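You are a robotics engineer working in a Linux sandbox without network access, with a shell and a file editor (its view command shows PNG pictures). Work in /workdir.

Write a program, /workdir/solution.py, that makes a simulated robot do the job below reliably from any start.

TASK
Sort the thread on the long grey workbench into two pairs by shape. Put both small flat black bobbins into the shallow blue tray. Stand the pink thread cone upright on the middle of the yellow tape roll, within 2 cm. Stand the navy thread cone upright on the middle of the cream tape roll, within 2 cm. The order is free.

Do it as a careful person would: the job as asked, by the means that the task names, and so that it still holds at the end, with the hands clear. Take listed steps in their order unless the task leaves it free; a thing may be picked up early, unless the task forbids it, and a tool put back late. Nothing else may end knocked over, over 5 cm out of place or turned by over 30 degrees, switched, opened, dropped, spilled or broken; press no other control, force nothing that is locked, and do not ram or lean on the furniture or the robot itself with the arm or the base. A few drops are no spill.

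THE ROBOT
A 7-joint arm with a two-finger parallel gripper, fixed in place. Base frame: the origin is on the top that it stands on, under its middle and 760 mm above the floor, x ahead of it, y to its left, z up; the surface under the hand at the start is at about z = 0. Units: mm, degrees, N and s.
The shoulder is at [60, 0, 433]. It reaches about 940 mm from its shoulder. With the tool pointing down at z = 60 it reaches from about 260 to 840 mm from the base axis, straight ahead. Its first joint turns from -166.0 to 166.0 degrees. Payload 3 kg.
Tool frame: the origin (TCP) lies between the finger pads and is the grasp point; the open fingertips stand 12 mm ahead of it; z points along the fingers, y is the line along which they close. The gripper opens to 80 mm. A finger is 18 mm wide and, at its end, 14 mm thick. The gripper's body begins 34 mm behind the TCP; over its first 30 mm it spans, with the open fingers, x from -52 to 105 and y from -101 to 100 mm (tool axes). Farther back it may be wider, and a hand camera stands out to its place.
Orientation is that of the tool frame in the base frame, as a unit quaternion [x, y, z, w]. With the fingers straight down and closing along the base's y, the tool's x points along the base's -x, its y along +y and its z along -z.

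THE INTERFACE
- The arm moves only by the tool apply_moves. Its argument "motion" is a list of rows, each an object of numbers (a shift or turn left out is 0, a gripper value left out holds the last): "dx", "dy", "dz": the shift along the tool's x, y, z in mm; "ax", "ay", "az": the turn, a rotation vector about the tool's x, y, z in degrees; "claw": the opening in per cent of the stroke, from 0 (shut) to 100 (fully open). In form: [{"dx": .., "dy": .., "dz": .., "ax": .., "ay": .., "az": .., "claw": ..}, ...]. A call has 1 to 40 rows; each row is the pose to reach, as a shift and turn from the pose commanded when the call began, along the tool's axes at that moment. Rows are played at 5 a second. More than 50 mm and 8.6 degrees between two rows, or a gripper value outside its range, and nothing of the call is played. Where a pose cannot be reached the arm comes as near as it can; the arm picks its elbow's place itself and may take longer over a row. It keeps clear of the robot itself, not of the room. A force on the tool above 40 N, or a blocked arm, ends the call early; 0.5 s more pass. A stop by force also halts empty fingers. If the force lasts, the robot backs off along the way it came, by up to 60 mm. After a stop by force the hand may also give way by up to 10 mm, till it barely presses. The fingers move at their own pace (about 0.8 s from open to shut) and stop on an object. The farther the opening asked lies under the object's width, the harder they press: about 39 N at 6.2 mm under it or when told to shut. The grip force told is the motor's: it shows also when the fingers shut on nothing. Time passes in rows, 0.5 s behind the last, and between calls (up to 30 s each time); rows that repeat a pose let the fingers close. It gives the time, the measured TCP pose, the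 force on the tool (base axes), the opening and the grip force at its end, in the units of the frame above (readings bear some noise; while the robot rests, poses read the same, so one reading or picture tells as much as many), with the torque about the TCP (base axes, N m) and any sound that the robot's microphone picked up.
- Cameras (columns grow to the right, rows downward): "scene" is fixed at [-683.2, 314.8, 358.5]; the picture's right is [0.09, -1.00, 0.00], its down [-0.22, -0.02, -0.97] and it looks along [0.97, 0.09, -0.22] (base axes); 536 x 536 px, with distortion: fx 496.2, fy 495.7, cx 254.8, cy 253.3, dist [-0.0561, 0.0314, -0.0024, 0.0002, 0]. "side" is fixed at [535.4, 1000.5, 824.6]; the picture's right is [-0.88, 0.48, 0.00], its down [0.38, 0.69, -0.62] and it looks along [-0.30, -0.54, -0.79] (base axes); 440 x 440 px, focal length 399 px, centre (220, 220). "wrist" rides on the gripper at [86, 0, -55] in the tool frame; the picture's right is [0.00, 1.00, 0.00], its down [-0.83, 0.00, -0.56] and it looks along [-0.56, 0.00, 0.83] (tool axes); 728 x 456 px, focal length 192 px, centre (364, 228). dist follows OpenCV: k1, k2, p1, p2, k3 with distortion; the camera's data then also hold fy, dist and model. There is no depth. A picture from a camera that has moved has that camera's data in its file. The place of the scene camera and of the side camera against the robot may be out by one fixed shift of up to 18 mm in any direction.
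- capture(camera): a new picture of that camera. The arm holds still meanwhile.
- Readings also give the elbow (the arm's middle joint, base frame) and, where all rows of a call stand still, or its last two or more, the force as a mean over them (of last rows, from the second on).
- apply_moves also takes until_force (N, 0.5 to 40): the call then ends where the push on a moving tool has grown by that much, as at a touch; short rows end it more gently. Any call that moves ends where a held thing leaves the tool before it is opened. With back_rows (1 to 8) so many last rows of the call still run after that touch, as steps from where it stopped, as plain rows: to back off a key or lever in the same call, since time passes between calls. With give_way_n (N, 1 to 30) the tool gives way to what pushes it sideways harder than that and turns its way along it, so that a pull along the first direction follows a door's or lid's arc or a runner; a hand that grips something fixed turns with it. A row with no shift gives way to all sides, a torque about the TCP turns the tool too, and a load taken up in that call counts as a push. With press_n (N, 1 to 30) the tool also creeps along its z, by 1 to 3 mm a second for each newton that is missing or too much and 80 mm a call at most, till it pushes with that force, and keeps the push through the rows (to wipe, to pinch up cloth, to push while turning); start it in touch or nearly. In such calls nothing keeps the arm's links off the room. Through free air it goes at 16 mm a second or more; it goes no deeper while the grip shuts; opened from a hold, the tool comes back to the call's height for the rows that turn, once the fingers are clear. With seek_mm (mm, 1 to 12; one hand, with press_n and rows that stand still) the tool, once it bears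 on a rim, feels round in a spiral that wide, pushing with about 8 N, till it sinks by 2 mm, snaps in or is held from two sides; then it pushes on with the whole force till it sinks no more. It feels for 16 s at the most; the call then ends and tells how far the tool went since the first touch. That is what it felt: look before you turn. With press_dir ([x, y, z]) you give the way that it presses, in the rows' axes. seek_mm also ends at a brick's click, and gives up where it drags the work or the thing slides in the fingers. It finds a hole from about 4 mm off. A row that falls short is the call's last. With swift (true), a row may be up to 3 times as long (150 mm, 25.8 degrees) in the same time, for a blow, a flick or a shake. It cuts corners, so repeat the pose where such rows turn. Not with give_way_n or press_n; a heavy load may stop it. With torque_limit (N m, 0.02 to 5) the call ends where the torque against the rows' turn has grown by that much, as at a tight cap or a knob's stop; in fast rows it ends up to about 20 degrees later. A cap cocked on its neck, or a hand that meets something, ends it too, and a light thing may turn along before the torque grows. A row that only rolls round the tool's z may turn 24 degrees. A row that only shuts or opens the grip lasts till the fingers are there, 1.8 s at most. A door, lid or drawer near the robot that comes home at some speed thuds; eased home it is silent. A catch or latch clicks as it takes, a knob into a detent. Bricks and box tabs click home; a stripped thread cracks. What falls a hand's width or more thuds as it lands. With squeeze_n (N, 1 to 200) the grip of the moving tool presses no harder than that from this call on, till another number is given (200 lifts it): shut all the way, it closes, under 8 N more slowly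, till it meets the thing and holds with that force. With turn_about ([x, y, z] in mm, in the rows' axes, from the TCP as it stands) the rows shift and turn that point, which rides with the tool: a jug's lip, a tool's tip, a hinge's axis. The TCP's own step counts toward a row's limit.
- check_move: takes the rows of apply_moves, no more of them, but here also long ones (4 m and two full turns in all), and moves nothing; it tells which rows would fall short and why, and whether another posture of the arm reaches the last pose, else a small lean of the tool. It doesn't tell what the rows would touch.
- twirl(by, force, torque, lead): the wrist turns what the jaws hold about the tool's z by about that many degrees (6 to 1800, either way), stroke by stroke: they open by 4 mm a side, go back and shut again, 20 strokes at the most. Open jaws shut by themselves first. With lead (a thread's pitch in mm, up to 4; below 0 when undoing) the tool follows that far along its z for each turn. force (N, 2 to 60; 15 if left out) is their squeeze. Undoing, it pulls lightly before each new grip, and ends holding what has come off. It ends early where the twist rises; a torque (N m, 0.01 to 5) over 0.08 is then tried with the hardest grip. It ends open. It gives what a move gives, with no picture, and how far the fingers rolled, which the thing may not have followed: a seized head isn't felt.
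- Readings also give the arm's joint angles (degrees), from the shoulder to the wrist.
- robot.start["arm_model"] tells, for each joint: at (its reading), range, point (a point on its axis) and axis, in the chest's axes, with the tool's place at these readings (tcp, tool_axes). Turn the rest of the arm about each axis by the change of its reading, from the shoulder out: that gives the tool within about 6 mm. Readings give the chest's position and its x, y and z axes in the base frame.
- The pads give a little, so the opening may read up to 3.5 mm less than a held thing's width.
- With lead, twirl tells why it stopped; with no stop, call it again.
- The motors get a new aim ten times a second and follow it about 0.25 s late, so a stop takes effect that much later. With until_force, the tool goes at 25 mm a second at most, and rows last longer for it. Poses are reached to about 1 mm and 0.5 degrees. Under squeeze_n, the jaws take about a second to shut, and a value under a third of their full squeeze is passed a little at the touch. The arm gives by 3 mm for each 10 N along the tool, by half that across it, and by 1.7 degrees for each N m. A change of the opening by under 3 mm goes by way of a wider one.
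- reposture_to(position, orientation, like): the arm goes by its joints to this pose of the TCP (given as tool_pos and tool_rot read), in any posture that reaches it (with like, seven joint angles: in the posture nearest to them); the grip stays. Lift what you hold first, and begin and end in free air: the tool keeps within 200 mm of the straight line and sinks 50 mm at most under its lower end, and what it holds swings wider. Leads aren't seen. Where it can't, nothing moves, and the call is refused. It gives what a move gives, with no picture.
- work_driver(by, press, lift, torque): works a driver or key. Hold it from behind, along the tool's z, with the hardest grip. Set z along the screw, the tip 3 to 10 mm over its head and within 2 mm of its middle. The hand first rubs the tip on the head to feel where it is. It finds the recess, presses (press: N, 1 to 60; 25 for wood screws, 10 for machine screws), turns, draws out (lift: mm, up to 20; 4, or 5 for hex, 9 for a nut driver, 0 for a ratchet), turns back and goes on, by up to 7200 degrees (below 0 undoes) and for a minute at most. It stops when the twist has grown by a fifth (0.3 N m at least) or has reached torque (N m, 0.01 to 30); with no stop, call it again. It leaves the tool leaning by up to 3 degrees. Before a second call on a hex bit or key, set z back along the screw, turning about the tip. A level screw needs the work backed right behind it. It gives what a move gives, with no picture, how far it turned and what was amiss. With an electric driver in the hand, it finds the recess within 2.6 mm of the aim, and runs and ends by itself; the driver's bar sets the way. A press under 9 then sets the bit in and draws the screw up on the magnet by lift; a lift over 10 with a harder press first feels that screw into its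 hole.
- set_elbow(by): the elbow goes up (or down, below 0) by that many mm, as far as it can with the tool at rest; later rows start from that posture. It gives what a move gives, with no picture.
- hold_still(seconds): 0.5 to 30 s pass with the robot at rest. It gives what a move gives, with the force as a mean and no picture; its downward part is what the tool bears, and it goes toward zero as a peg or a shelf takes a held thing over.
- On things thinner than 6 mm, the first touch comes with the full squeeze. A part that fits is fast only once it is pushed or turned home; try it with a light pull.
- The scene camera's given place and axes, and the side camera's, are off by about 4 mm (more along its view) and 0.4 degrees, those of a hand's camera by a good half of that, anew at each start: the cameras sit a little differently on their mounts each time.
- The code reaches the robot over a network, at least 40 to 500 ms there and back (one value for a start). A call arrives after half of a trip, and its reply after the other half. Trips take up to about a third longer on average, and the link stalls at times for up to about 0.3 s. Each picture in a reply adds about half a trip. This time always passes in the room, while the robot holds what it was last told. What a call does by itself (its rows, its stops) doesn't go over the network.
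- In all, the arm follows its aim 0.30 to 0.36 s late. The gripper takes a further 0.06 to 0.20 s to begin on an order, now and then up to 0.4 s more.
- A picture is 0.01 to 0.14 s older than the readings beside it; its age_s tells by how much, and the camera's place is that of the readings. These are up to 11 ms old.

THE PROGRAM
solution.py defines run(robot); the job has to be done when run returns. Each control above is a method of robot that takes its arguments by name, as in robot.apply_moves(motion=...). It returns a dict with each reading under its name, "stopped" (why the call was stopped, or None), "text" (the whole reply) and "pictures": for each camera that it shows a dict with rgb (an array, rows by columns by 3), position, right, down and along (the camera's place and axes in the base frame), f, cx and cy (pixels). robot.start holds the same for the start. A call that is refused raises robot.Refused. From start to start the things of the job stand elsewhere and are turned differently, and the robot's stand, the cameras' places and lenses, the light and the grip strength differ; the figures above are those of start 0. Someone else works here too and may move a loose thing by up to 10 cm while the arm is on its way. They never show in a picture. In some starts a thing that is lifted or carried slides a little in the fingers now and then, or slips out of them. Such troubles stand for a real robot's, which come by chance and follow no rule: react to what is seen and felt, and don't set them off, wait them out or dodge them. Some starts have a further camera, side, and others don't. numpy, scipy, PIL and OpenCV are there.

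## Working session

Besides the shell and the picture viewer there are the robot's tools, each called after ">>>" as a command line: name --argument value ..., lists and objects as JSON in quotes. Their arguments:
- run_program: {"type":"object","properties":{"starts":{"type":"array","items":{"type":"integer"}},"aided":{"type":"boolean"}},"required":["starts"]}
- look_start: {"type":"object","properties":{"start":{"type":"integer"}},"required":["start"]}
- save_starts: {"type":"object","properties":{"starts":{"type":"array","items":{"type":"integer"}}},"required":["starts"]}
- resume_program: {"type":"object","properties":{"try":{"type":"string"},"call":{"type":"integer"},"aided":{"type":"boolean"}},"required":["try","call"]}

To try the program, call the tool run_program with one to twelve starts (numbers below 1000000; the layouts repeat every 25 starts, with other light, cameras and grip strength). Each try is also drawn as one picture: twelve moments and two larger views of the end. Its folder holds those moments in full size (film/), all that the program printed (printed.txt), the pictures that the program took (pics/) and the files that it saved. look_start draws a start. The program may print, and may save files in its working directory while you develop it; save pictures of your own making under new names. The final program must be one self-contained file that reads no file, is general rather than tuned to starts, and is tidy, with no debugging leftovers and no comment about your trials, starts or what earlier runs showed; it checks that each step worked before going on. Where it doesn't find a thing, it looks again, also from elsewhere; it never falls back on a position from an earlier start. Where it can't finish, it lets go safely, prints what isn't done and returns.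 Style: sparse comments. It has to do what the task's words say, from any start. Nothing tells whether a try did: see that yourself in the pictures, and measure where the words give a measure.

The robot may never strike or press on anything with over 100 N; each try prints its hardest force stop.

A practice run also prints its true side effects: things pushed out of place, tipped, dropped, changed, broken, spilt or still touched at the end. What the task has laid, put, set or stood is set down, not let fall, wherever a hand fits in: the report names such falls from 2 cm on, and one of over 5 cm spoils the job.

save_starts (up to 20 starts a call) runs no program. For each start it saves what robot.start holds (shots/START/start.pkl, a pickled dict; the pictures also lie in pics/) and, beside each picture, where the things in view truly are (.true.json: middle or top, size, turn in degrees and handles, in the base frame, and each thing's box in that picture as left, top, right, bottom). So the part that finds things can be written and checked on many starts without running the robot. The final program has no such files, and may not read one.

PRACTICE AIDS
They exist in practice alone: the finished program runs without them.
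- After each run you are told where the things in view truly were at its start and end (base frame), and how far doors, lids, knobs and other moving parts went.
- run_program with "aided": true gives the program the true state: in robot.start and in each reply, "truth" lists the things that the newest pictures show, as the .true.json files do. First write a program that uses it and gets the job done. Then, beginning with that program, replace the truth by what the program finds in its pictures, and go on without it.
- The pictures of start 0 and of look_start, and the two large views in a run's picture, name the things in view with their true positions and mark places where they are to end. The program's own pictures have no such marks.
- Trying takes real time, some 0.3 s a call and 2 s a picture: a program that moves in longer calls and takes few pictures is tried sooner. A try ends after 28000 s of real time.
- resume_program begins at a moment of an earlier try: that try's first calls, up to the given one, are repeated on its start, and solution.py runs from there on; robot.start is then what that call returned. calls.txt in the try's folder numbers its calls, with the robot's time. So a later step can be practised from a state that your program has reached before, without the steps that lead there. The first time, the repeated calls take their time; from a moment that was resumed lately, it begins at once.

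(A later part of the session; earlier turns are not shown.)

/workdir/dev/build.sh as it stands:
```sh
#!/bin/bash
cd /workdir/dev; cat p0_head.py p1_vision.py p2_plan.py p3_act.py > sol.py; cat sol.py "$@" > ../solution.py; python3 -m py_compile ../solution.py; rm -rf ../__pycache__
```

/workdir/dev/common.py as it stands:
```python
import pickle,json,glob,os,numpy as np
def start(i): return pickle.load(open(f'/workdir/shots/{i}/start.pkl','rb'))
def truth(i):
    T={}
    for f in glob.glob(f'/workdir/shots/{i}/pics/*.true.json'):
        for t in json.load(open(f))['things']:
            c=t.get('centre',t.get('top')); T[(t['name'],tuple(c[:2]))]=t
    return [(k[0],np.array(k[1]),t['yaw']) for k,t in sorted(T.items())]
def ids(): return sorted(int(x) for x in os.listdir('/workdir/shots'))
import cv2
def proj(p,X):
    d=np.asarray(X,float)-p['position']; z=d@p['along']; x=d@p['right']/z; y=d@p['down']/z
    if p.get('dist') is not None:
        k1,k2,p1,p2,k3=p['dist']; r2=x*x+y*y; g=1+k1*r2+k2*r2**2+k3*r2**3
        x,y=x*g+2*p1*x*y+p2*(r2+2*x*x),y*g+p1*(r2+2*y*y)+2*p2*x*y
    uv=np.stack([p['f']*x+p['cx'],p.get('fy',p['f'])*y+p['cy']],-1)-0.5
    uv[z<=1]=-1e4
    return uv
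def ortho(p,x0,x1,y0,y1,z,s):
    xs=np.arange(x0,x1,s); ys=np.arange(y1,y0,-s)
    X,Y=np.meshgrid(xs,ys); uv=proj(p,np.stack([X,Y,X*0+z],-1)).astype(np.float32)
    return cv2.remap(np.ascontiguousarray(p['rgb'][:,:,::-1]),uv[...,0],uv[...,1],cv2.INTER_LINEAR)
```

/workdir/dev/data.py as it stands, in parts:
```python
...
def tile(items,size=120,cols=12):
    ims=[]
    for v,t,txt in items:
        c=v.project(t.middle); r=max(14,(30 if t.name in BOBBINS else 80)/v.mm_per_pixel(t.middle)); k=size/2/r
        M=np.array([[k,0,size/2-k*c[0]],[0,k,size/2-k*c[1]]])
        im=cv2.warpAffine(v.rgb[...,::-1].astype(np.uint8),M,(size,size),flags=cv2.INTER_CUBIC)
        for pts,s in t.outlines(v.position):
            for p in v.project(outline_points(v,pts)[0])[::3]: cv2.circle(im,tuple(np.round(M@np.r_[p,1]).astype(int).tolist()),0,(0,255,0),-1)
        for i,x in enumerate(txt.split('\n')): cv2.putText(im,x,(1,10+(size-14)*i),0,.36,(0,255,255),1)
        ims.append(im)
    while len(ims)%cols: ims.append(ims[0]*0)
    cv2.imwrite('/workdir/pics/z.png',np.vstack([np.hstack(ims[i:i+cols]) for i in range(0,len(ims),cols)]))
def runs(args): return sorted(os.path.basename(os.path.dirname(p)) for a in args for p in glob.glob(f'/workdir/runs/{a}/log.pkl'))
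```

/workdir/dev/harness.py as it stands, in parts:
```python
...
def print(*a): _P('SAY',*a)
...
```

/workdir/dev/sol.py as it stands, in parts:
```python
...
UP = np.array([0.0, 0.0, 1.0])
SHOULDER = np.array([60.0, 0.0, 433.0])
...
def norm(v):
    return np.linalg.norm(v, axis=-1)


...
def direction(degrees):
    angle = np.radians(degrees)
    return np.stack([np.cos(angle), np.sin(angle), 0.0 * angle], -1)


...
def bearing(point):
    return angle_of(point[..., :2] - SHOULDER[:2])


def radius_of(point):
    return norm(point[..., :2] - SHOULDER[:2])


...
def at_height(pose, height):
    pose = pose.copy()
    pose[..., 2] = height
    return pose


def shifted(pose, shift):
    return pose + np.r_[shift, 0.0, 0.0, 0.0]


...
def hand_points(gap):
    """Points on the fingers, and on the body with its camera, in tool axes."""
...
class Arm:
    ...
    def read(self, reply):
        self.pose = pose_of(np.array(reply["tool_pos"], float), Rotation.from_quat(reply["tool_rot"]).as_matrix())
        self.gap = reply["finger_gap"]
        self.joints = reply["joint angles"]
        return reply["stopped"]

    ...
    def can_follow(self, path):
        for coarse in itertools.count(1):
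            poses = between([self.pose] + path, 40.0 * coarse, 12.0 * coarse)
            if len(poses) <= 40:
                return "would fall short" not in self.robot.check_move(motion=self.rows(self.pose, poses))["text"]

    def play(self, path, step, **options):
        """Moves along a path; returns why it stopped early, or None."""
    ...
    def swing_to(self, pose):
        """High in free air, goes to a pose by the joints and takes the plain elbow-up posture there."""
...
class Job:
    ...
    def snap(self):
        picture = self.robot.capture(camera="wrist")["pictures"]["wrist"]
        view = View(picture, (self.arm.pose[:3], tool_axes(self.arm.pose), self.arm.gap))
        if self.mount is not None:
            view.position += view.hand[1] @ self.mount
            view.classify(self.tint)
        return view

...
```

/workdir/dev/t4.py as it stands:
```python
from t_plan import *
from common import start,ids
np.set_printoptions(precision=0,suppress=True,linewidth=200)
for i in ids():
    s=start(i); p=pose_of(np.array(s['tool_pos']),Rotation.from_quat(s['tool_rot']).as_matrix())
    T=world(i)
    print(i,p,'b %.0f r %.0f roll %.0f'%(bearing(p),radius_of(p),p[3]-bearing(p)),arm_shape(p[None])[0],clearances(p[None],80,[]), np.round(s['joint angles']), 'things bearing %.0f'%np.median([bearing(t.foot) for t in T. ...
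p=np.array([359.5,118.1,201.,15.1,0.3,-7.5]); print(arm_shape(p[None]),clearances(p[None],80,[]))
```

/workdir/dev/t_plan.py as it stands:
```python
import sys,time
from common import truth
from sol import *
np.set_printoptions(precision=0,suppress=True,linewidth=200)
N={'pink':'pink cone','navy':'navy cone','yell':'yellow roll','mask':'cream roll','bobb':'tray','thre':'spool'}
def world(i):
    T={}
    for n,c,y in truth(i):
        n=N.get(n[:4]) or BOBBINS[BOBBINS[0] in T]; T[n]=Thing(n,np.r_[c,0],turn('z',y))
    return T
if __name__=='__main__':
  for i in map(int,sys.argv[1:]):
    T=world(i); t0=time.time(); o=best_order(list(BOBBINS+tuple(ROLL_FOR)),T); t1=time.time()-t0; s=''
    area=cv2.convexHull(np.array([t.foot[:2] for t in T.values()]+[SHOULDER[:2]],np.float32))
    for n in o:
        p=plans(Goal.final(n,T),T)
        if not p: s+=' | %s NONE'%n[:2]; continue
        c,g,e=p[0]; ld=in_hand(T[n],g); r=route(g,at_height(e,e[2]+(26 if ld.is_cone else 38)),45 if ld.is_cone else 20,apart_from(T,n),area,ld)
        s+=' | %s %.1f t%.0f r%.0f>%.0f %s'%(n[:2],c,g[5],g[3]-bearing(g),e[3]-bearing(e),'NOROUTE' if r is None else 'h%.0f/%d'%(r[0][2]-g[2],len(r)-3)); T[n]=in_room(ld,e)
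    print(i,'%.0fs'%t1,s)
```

>>> run_program --starts '[0]' --aided true

```text
start 0: the program ran to its end; ended at 8 s after 64 calls; force stops 0; side effects: none; picture: runs/012_start0/film.png
truly, at the start (base frame, mm): full bobbin middle [21.0, 339.0, 5.0], turned 129.0 degrees; bobbin tray top [383.0, 654.0, 2.0], turned 125.0 degrees; full bobbin middle [300.0, 628.0, 5.0], turned 0.0 degrees; pink thread cone middle [244.0, 503.0, 55.0], turned -88.0 degrees; yellow tape roll middle [183.0, 362.0, 7.0], turned 4.0 degrees; navy thread cone middle [541.0, 696.0, 55.0], turned -110.0 degrees; masking tape roll middle [349.0, 824.0, 23.0], turned 45.0 degrees
truly, at the end (base frame, mm): full bobbin middle [21.0, 339.0, 5.0], turned 129.0 degrees; bobbin tray top [383.0, 654.0, 2.0], turned 125.0 degrees; full bobbin middle [300.0, 628.0, 5.0], turned 0.0 degrees; pink thread cone middle [244.0, 503.0, 55.0], turned -88.0 degrees; yellow tape roll middle [183.0, 362.0, 7.0], turned 4.0 degrees; navy thread cone middle [541.0, 696.0, 55.0], turned -110.0 degrees; masking tape roll middle [349.0, 824.0, 23.0], turned 45.0 degrees
```

```bash
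grep SAY /workdir/runs/012_start0/out.txt | cut -d' ' -f4- | tr '\n' ';'
```

```text
60 0 True False;60 -30 True False;60 -60 True False;60 -90 True False;120 0 True False;120 -30 True False;120 -60 False False;120 -90 False False;200 0 True False;200 -30 True False;200 -60 False False;200 -90 False False;80 True False;160 True False;400 -20 55 False False False;400 -20 85 False False False;400 0 55 False False False;400 0 85 False False False;480 -20 55 False False False;480 -20 85 False False False;480 0 55 False False False;480 0 85 False False False;560 -20 55 False False False;560 -20 85 False False False;560 0 55 False False False;560 0 85 False False False;
```

```bash
cd /workdir/dev && grep check /workdir/runs/012_start0/out.txt | sed 's/row [0-9, ]* (/(/' | cut -c1-150 | head -8; python3 -c "
from common import start
for j in start(0)['arm_model']['joints']: print(j)"; cat > x.py <<'E'

def _run(r):
    j=Job(r); a=j.arm
    pose=np.r_[at_height(SHOULDER+400*direction(55),360),45,0,-20]
    for k in range(2):
        try:
            x=r.set_elbow(by=100); a.read(x); print(x['text'][:150],a.joints,x['elbow'],a.can_follow([pose]))
        except r.Refused as e: print(e)
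    print(a.swing_to(pose),a.joints)
    for k in range(3):
        if not a.twisted: break
        a.play([shifted(a.pose,50*direction(bearing(a.pose)-45))],30); print(a.pose,a.joints,a.can_follow([pose]),a.swing_to(pose),a.joints)
E
./build.sh harness.py x.py
```

```text
[2 0s] check would fall short: (row 4: the arm would meet the robot's body; short by 8.0 mm and 1.0 degrees; another posture of the arm reaches the la
[4 0s] check would fall short: (row 4: the arm would meet the robot's body; short by 39.0 mm and 5.0 degrees; another posture of the arm reaches the l
[6 0s] check would fall short: (row 3: the arm would meet the robot's body; short by 20.0 mm and 3.0 degrees; another posture of the arm reaches the l
[8 0s] check would fall short: (row 3: the arm would meet the robot's body; short by 25.0 mm and 4.0 degrees; another posture of the arm reaches the l
[10 0s] check would fall short: (row 6: the arm would meet the robot's body; short by 38.0 mm and 4.0 degrees; another posture of the arm reaches the 
[12 0s] check would fall short: (row 4: the arm would meet the robot's body; short by 20.0 mm and 2.0 degrees; another posture of the arm reaches the 
[13 0s] check would fall short: (row 3: the arm would meet the robot's body; short by 41.0 mm and 0.0 degrees; another posture of the arm reaches the 
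[14 0s] check would fall short: (row 3: the arm would meet the robot's body; short by 41.0 mm and 0.0 degrees; another posture of the arm reaches the Traceback (most recent call last):
  File "<string>", line 3, in <module>
    for j in start(0)['arm_model']['joints']: print(j)
             ~~~~~~~~~~~~~~~~~~~~~^^^^^^^^^^
KeyError: 'joints'
```

>>> run_program --starts '[0]' --aided true

```text
start 0: the program ran to its end; ended at 8 s after 14 calls; force stops 0; side effects: none; picture: runs/013_start0/film.png
truly, at the start (base frame, mm): full bobbin middle [21.0, 339.0, 5.0], turned 129.0 degrees; bobbin tray top [383.0, 654.0, 2.0], turned 125.0 degrees; full bobbin middle [300.0, 628.0, 5.0], turned 0.0 degrees; pink thread cone middle [244.0, 503.0, 55.0], turned -88.0 degrees; yellow tape roll middle [183.0, 362.0, 7.0], turned 4.0 degrees; navy thread cone middle [541.0, 696.0, 55.0], turned -110.0 degrees; masking tape roll middle [349.0, 824.0, 23.0], turned 45.0 degrees
truly, at the end (base frame, mm): full bobbin middle [21.0, 339.0, 5.0], turned 129.0 degrees; bobbin tray top [383.0, 654.0, 2.0], turned 125.0 degrees; full bobbin middle [300.0, 628.0, 5.0], turned 0.0 degrees; pink thread cone middle [244.0, 503.0, 55.0], turned -88.0 degrees; yellow tape roll middle [183.0, 362.0, 7.0], turned 4.0 degrees; navy thread cone middle [541.0, 696.0, 55.0], turned -110.0 degrees; masking tape roll middle [349.0, 824.0, 23.0], turned 45.0 degrees
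```

```bash
cat /workdir/runs/013_start0/out.txt | cut -c1-300
```

```text
[2 1s] check would fall short: row 2, 3, 4, 5, 6, 7, 8, 9, 10 (row 2: the arm would meet the robot's body; short by 10.0 mm and 1.0 degrees; another posture of the arm reaches the last pose)
[2 1s] SAY t: 1.1
tool_pos: [-94.3, 322.3, 291.7]
tool_rot: [0.0, 1.0, 0.0, 0.0]
wrist_force: [0.7, 0.4, -0.5]
wrist_torque: [0.02, -0.01, 0.01]
finger_gap: 80.1 [50.3, -48.7, 71.6, 158.0, 56.8, 58.5, 75.0] [-141.4, -118.2, 659.9] False
[4 2s] check would fall short: row 2, 3, 4, 5, 6, 7, 8, 9, 10 (row 2: the arm would meet the robot's body; short by 10.0 mm and 1.0 degrees; another posture of the arm reaches the last pose)
[4 2s] SAY t: 2.3
tool_pos: [-94.3, 322.3, 291.7]
tool_rot: [0.0, 1.0, 0.0, 0.0]
wrist_force: [-0.1, 0.2, 0.2]
wrist_torque: [0.0, -0.02, -0.01]
finger_gap: 80.1 [50.3, -48.7, 71.6, 158.0, 56.8, 58.5, 75.0] [-141.4, -118.2, 659.9] False
[5 2s] REFUSED reposture_to it found no way there; nothing moved
[5 2s] SAY False [50.3, -48.7, 71.6, 158.0, 56.8, 58.5, 75.0]
[7 4s] check would fall short: row 2, 3, 4, 5, 6, 7, 8, 9, 10 (row 2: the arm would meet the robot's body; short by 38.0 mm and 5.0 degrees; another posture of the arm reaches the last pose)
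[8 4s] REFUSED reposture_to it found no way there; nothing moved
[8 4s] SAY [-77.6 369.9 292.    0.   -0.1   0. ] [31.8, -64.9, 79.9, 149.8, 68.5, 73.4, 62.9] False False [31.8, -64.9, 79.9, 149.8, 68.5, 73.4, 62.9]
[10 6s] check would fall short: row 1, 2, 3, 4, 5, 6, 7, 8, 9, 10 (row 1: the arm would meet the robot's body; short by 37.0 mm and 5.0 degrees; another posture of the arm reaches the last pose)
[11 6s] REFUSED reposture_to it found no way there; nothing moved
[11 6s] SAY [-60.  407.7 291.7   0.   -0.1   0. ] [19.1, -84.7, 80.7, 143.4, 79.4, 91.3, 55.2] False False [19.1, -84.7, 80.7, 143.4, 79.4, 91.3, 55.2]
[13 8s] check would fall short: row 1, 2, 3, 4, 5, 6, 7, 8, 9, 10 (row 1: the arm would meet the robot's body; short by 37.0 mm and 5.0 degrees; another posture of the arm reaches the last pose)
[14 8s] REFUSED reposture_to it found no way there; nothing moved
[14 8s] SAY [-60.1 407.6 291.8   0.    0.    0. ] [19.2, -84.8, 80.7, 143.4, 79.4, 91.3, 55.2] False False [19.2, -84.8, 80.7, 143.4, 79.4, 91.3, 55.2]
[14 8s] real 21 cpu 0
```

View /workdir/runs/013_start0/film.png

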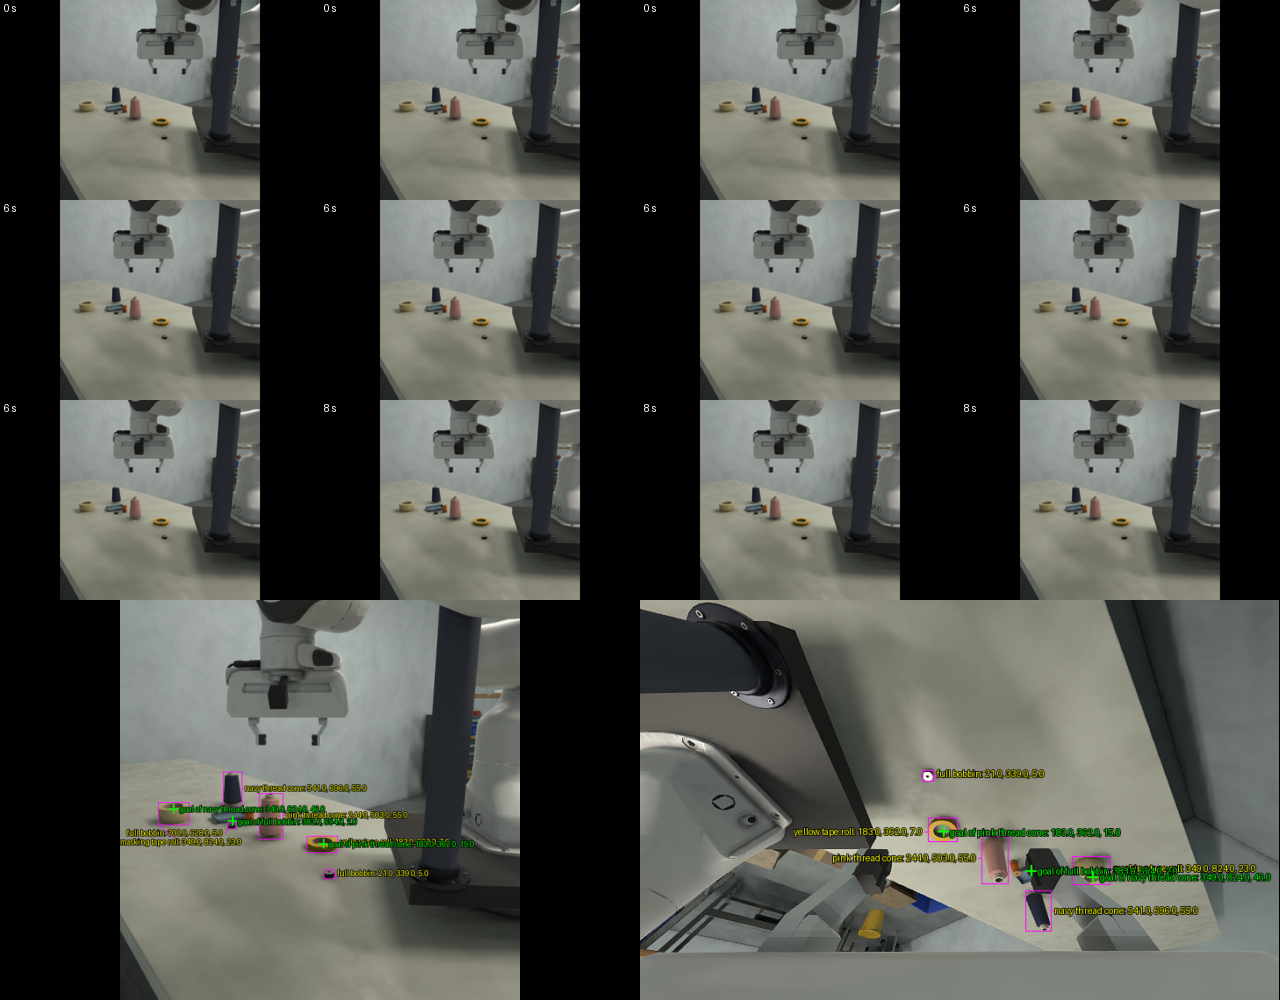

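```bash
cd /workdir/dev && python3 -c "
from common import start
import json
print(json.dumps(start(0)['arm_model']))"
```

```text
{"at": [50.33, -48.68, 71.63, 157.95, 56.76, 58.45, 75.03], "range": [[-164.0, 164.0], [-99.0, 99.0], [-164.0, 164.0], [6.0, 174.0], [-164.0, 164.0], [-33.0, 179.0], [-209.0, 119.0]], "point": [[60.0, 0.0, 0.0], [60.0, 0.0, 0.0], [-91.5, -182.7, 208.7], [-140.8, -119.5, 228.2], [-116.8, 237.4, 65.9], [-116.8, 237.4, 65.9], [-94.1, 322.4, -41.1]], "axis": [[0.0, 0.0, 1.0], [-0.7697, 0.6384, 0.0], [-0.4794, -0.578, 0.6603], [-0.6427, -0.2811, -0.7127], [0.22, 0.8233, -0.5232], [-0.9661, 0.2583, 0.0002], [-0.0002, 0.0001, -1.0]], "slides": [false, false, false, false, false, false, false], "tcp": [-94.2, 322.4, -141.1], "tool_axes": [[-1.0, 0.0, 0.0002], [0.0, 1.0, 0.0001], [-0.0002, 0.0001, -1.0]]}
```

```bash
cd /workdir/dev && cat > t5.py <<'E'
from common import *
R=[]
for i in ids():
    for cam in ('scene','side'):
        p=start(i)['pictures'].get(cam)
        if p is None: continue
        zs=np.arange(100,1200,50); uv=proj(p,np.c_[zs*0-160,zs*0+162,zs]); n=p['rgb'].shape[0]
        ok=np.all((uv>0)&(uv<n),1)
        if ok.any(): R.append((zs[ok].max()+(1000 if (i,cam)==(0,'scene') else 0),i,cam))
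R.sort(reverse=True); print(R[:10]); ims=[]
for _,i,cam in R[:6]:
    p=start(i)['pictures'][cam]; im=np.ascontiguousarray(p['rgb'][...,::-1])
    for z in range(100,1200,100):
        u=proj(p,np.array([[-160,162,z]]))[0].astype(int); cv2.circle(im,tuple(u.tolist()),2,(0,0,255),-1); cv2.putText(im,str(z),tuple((u+5).tolist()),0,.35,(0,255,255))
    ims.append(cv2.resize(im,(480,480)))
cv2.imwrite('/workdir/pics/z.png',np.vstack([np.hstack(ims[:3]),np.hstack(ims[3:])]))
E
python3 t5.py
```

```text
[(np.int64(1450), 0, 'scene'), (np.int64(750), 1013, 'scene'), (np.int64(700), 24, 'scene'), (np.int64(650), 19, 'scene'), (np.int64(600), 1005, 'scene'), (np.int64(600), 6, 'scene'), (np.int64(600), 4, 'scene'), (np.int64(600), 2, 'scene'), (np.int64(550), 23, 'scene'), (np.int64(550), 14, 'scene')]
```

View /workdir/pics/z.png

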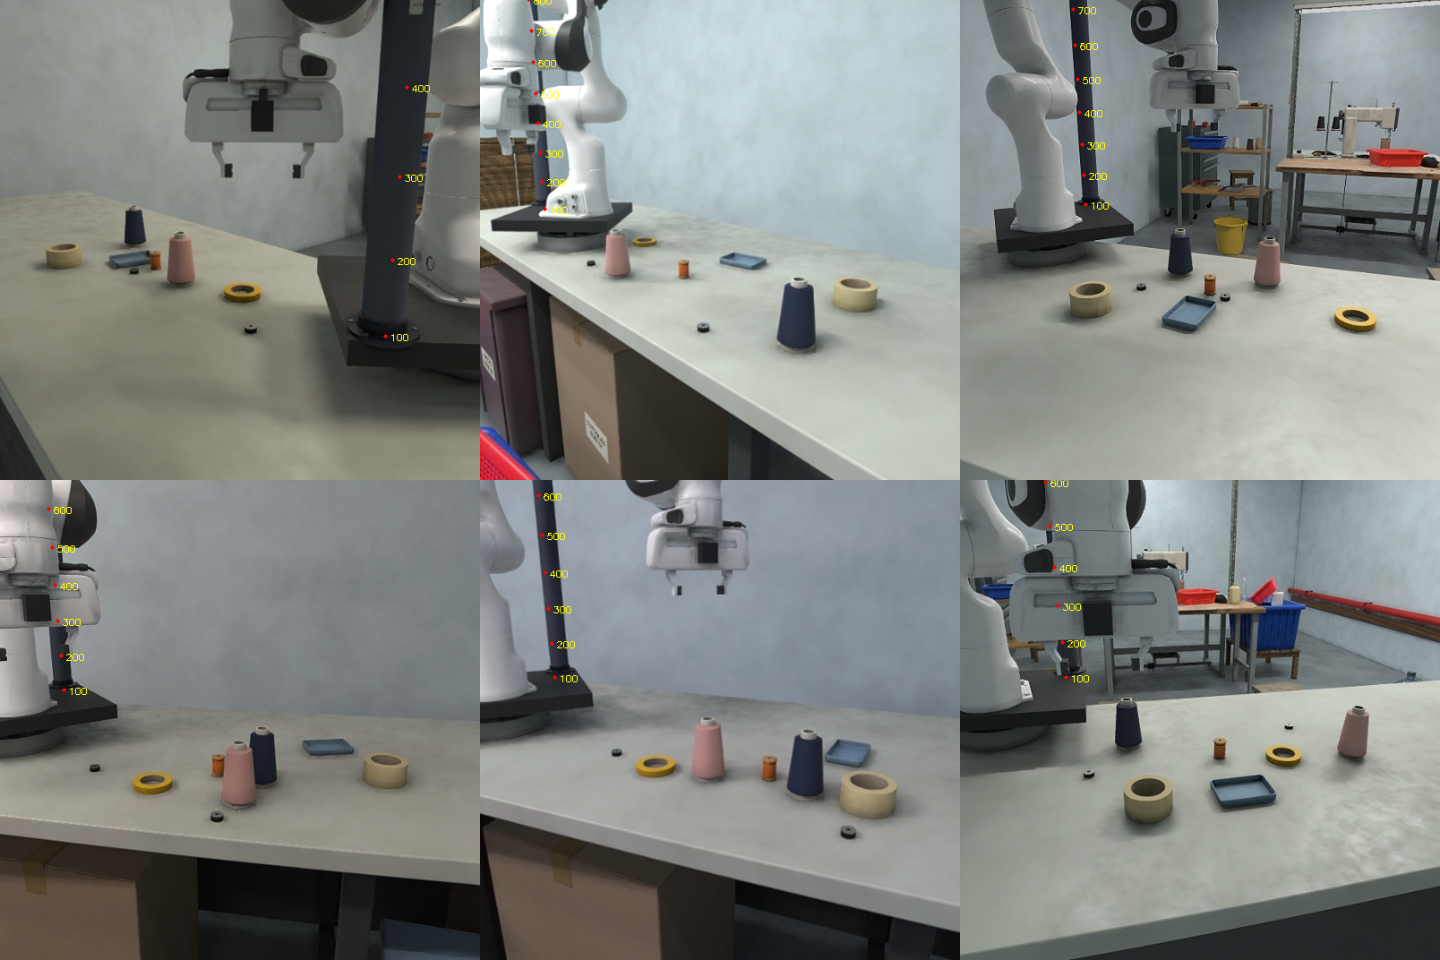

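>>> save_starts --starts '[50,75,100,125,150,175,200,31,56,81,106,131,156,42,67,92,117,142,167,192]'

```text
shots/50: start.pkl, pics/000_scene.true.json, pics/000_wrist.true.json, pics/000_side.true.json
shots/75: start.pkl, pics/000_scene.true.json, pics/000_wrist.true.json, pics/000_side.true.json
shots/100: start.pkl, pics/000_scene.true.json, pics/000_wrist.true.json, pics/000_side.true.json
shots/125: start.pkl, pics/000_scene.true.json, pics/000_wrist.true.json, pics/000_side.true.json
shots/150: start.pkl, pics/000_scene.true.json, pics/000_wrist.true.json, pics/000_side.true.json
shots/175: start.pkl, pics/000_scene.true.json, pics/000_wrist.true.json, pics/000_side.true.json
shots/200: start.pkl, pics/000_scene.true.json, pics/000_wrist.true.json, pics/000_side.true.json
shots/31: start.pkl, pics/000_scene.true.json, pics/000_wrist.true.json, pics/000_side.true.json
shots/56: start.pkl, pics/000_scene.true.json, pics/000_wrist.true.json, pics/000_side.true.json
shots/81: start.pkl, pics/000_scene.true.json, pics/000_wrist.true.json, pics/000_side.true.json
shots/106: start.pkl, pics/000_scene.true.json, pics/000_wrist.true.json, pics/000_side.true.json
shots/131: start.pkl, pics/000_scene.true.json, pics/000_wrist.true.json, pics/000_side.true.json
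shots/156: start.pkl, pics/000_scene.true.json, pics/000_wrist.true.json, pics/000_side.true.json
shots/42: start.pkl, pics/000_scene.true.json, pics/000_wrist.true.json, pics/000_side.true.json
shots/67: start.pkl, pics/000_scene.true.json, pics/000_wrist.true.json, pics/000_side.true.json
shots/92: start.pkl, pics/000_scene.true.json, pics/000_wrist.true.json, pics/000_side.true.json
shots/117: start.pkl, pics/000_scene.true.json, pics/000_wrist.true.json, pics/000_side.true.json
shots/142: start.pkl, pics/000_scene.true.json, pics/000_wrist.true.json, pics/000_side.true.json
shots/167: start.pkl, pics/000_scene.true.json, pics/000_wrist.true.json, pics/000_side.true.json
shots/192: start.pkl, pics/000_scene.true.json, pics/000_wrist.true.json, pics/000_side.true.json
```

```bash
cd /workdir/dev && python3 t4.py | awk '$1%25==0||$1%25==6||$1%25==17' | sed -E 's/roll.*\]\]//; s/things.*//' | cut -c1-120
cat > t6.py <<'E'
from sol import *
from common import start
np.set_printoptions(precision=0,suppress=True,linewidth=200)
M=start(0)['arm_model']
def fk(q):
    R=np.eye(3); t=np.zeros(3); P=[]; A=[]
    for a,at,p,ax in zip(q,M['at'],M['point'],M['axis']):
        P.append(R@p+t+433*UP); A.append(R@ax)
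        S=Rotation.from_rotvec(np.array(ax)*(a-at),degrees=True).as_matrix(); t=t+R@(p-S@p); R=R@S
    return R@M['tcp']+t+433*UP,R@np.array(M['tool_axes']).T,P,A
def info(q):
    tcp,ax,P,A=fk(q); pts=tcp+np.vstack(hand_points(80))@ax.T
    w=P[4]; up=-A[4]; B=[(w,55),(w+65*A[5],55),(w+75*up+85*A[5],40),(w+150*up+60*A[5],50),(w+220*up,60),(P[3],75),(tcp-135*ax[:,2],60),(tcp-205*ax[:,2],55)]
    c=np.vstack([pts,[b[0] for b in B]]); s=np.r_[np.zeros(len(pts)),[b[1] for b in B]]
    return tcp,(norm(c[:,:2]-[-160,162])-27-s).min(),(radius_of(c)+s).max(),(c[:,2]+s).max()
W=np.array([[150,-25,35,155,15,50,0],[155,-70,25,135,0,100,0],[155,-65,25,115,0,50,0],[155,-60,0,105,0,-10,0],[70,-60,0,105,0,-10,0],[70,-65,0,115,0,50,0],[70,-60,0,135,0,100,0],[70,-10,0,137,0,70,0]])
for a,b in zip(W,W[1:]):
    I=[info(q) for q in np.linspace(a,b,12)]; print(b,I[0][0],I[-1][0],'post %.0f r %.0f z %.0f'%(min(i[1] for i in I),max(i[2] for i in I),max(i[3] for i in I)))
print(info(M['at']))
E
python3 t6.py
```

```text
0 [-94. 322. 292.   0.   0.   0.] b 116 r 357  [ 50. -49.  72. 158.  57.  58.  75.] 
6 [499. 253. 297.   0.   0.   0.] b 30 r 507  [ 30.   4.   0. 135.   0.  41.  30.] 
17 [491. 269. 267.   0.   0.   0.] b 32 r 508  [ 32.   8.   0. 136.   0.  36.  32.] 
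25 [458. 254. 302.   0.   0.   0.] b 33 r 472  [ 31.  -2.   1. 142.   0.  40.  32.] 
31 [473. 299. 284.   0.   0.   0.] b 36 r 510  [ 36.   6.   0. 135.   0.  39.  36.] 
42 [241. 421. 305.   0.   0.   0.] b 67 r 458  [ 64.  -4.   3. 144.   0.  40.  66.] 
50 [ 73. 469. 361.   0.   0.   0.] b 88 r 469  [ 67.  -9.  22. 139.   4.  49.  85.] 
56 [454. 328. 310.   0.   0.   0.] b 40 r 512  [ 40.   4.   0. 134.   0.  43.  40.] 
67 [-95. 525. 330.   0.   0.   0.] b 106 r 548  [127.   8. -20. 125.   4.  48. 104.] 
75 [471. 303. 282.   0.   0.   0.] b 36 r 510  [ 36.   6.  -0. 135.   0.  39.  36.] 
81 [411. 363. 272.   0.   0.   0.] b 46 r 505  [ 46.   7.   0. 136.   0.  37.  46.] 
92 [246. 496. 358.   0.   0.   0.] b 69 r 530  [ 70.   2.  -0. 128.   0.  50.  70.] 
100 [413. 255. 260.   0.   0.   0.] b 36 r 435  [ 34.  -1.   2. 150.   0.  32.  36.] 
106 [292. 470. 298.   0.   0.   0.] b 64 r 525  [ 64.   7.   0. 131.   0.  42.  64.] 
117 [-83. 325. 319.   0.   0.   0.] b 114 r 356  [ 51. -51.  66. 157.  53.  63.  74.] 
125 [345. 420. 349.   0.   0.   0.] b 56 r 508  [ 55.  -1.   1. 132.   0.  48.  56.] 
131 [-79. 326. 316.   0.   0.   0.] b 113 r 355  [ 50. -52.  67. 158.  54.  63.  73.] 
142 [-77. 500. 262.   0.   0.  -0.] b 105 r 518  [127.  11. -21. 134.   7.  36. 101.] 
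150 [ -6. 489. 288.  -0.   0.  -0.] b 98 r 494  [ 98.   3.  -1. 138.   0.  39.  97.] 
156 [-20. 516. 318.   0.   0.  -0.] b 99 r 522  [101.   4.  -2. 131.   0.  44.  98.] 
167 [ 14. 401. 335.   0.   0.   0.] b 96 r 404  [ 61. -20.  36. 152.  16.  46.  84.] 
175 [229. 482. 312.   0.   0.   0.] b 71 r 511  [ 69.   3.   2. 134.  -0.  43.  71.] 
192 [306. 274. 347.   0.   0.   0.] b 48 r 368  [ 45. -25.   3. 158.   2.  47.  47.] 
200 [ -9. 463. 369.   0.   0.   0.] b 99 r 468  [ 51. -13.  47. 138.  12.  51.  89.] 
(array([44.]), array([[[377., 122., 335.],
        [390.,  69., 328.],
        [355., 189., 308.],
        [386., 124., 404.],
        [304.,  93., 418.],
        [281., 154., 419.],
        [238., 158., 483.],
        [212., 119., 547.],
        [200.,  50., 606.]]]), array([52., 36., 26., 60., 60., 58., 50., 60., 65.])) [[232. 123.]]
[155 -70  25 135   0 100   0] [-312.  -18.  336.] [-150.  -39.  653.] post 86 r 440 z 891
[155 -65  25 115   0  50   0] [-150.  -39.  653.] [-215. -153.  951.] post 99 r 375 z 1046
[155 -60   0 105   0 -10   0] [-215. -153.  951.] [  35.   12. 1212.] post 148 r 375 z 1227
[ 70 -60   0 105   0 -10   0] [  35.   12. 1212.] [  70.   26. 1212.] post 137 r 307 z 1227
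[ 70 -65   0 115   0  50   0] [  70.   26. 1212.] [ 131.  196. 1002.] post 134 r 327 z 1227
[ 70 -60   0 135   0 100   0] [ 131.  196. 1002.] [136. 209. 643.] post 113 r 327 z 1093
[ 70 -10   0 137   0  70   0] [136. 209. 643.] [199. 382. 370.] post 110 r 521 z 902
(array([-94., 322., 292.]), np.float64(-19.171329212924128), np.float64(460.6055601490281), np.float64(736.2))
```

```bash
cd /workdir/dev && cat > t7.py <<'E'
from common import *
ims=[]
for i in (0,117,131,156):
    p=start(i)['pictures']['wrist']; im=ortho(p,-800,400,-300,900,0,2.5)
    f=lambda x,y:(int((x+800)/2.5),int((900-y)/2.5))
    for r in (300,400,500,600): cv2.circle(im,f(60,0),int(r/2.5),(0,255,0),1)
    cv2.circle(im,f(-160,162),11,(0,0,255),1); ims.append(im)
cv2.imwrite('/workdir/pics/z.png',np.hstack(ims[:3]))
E
python3 t7.py
```

```text
(no output)
```

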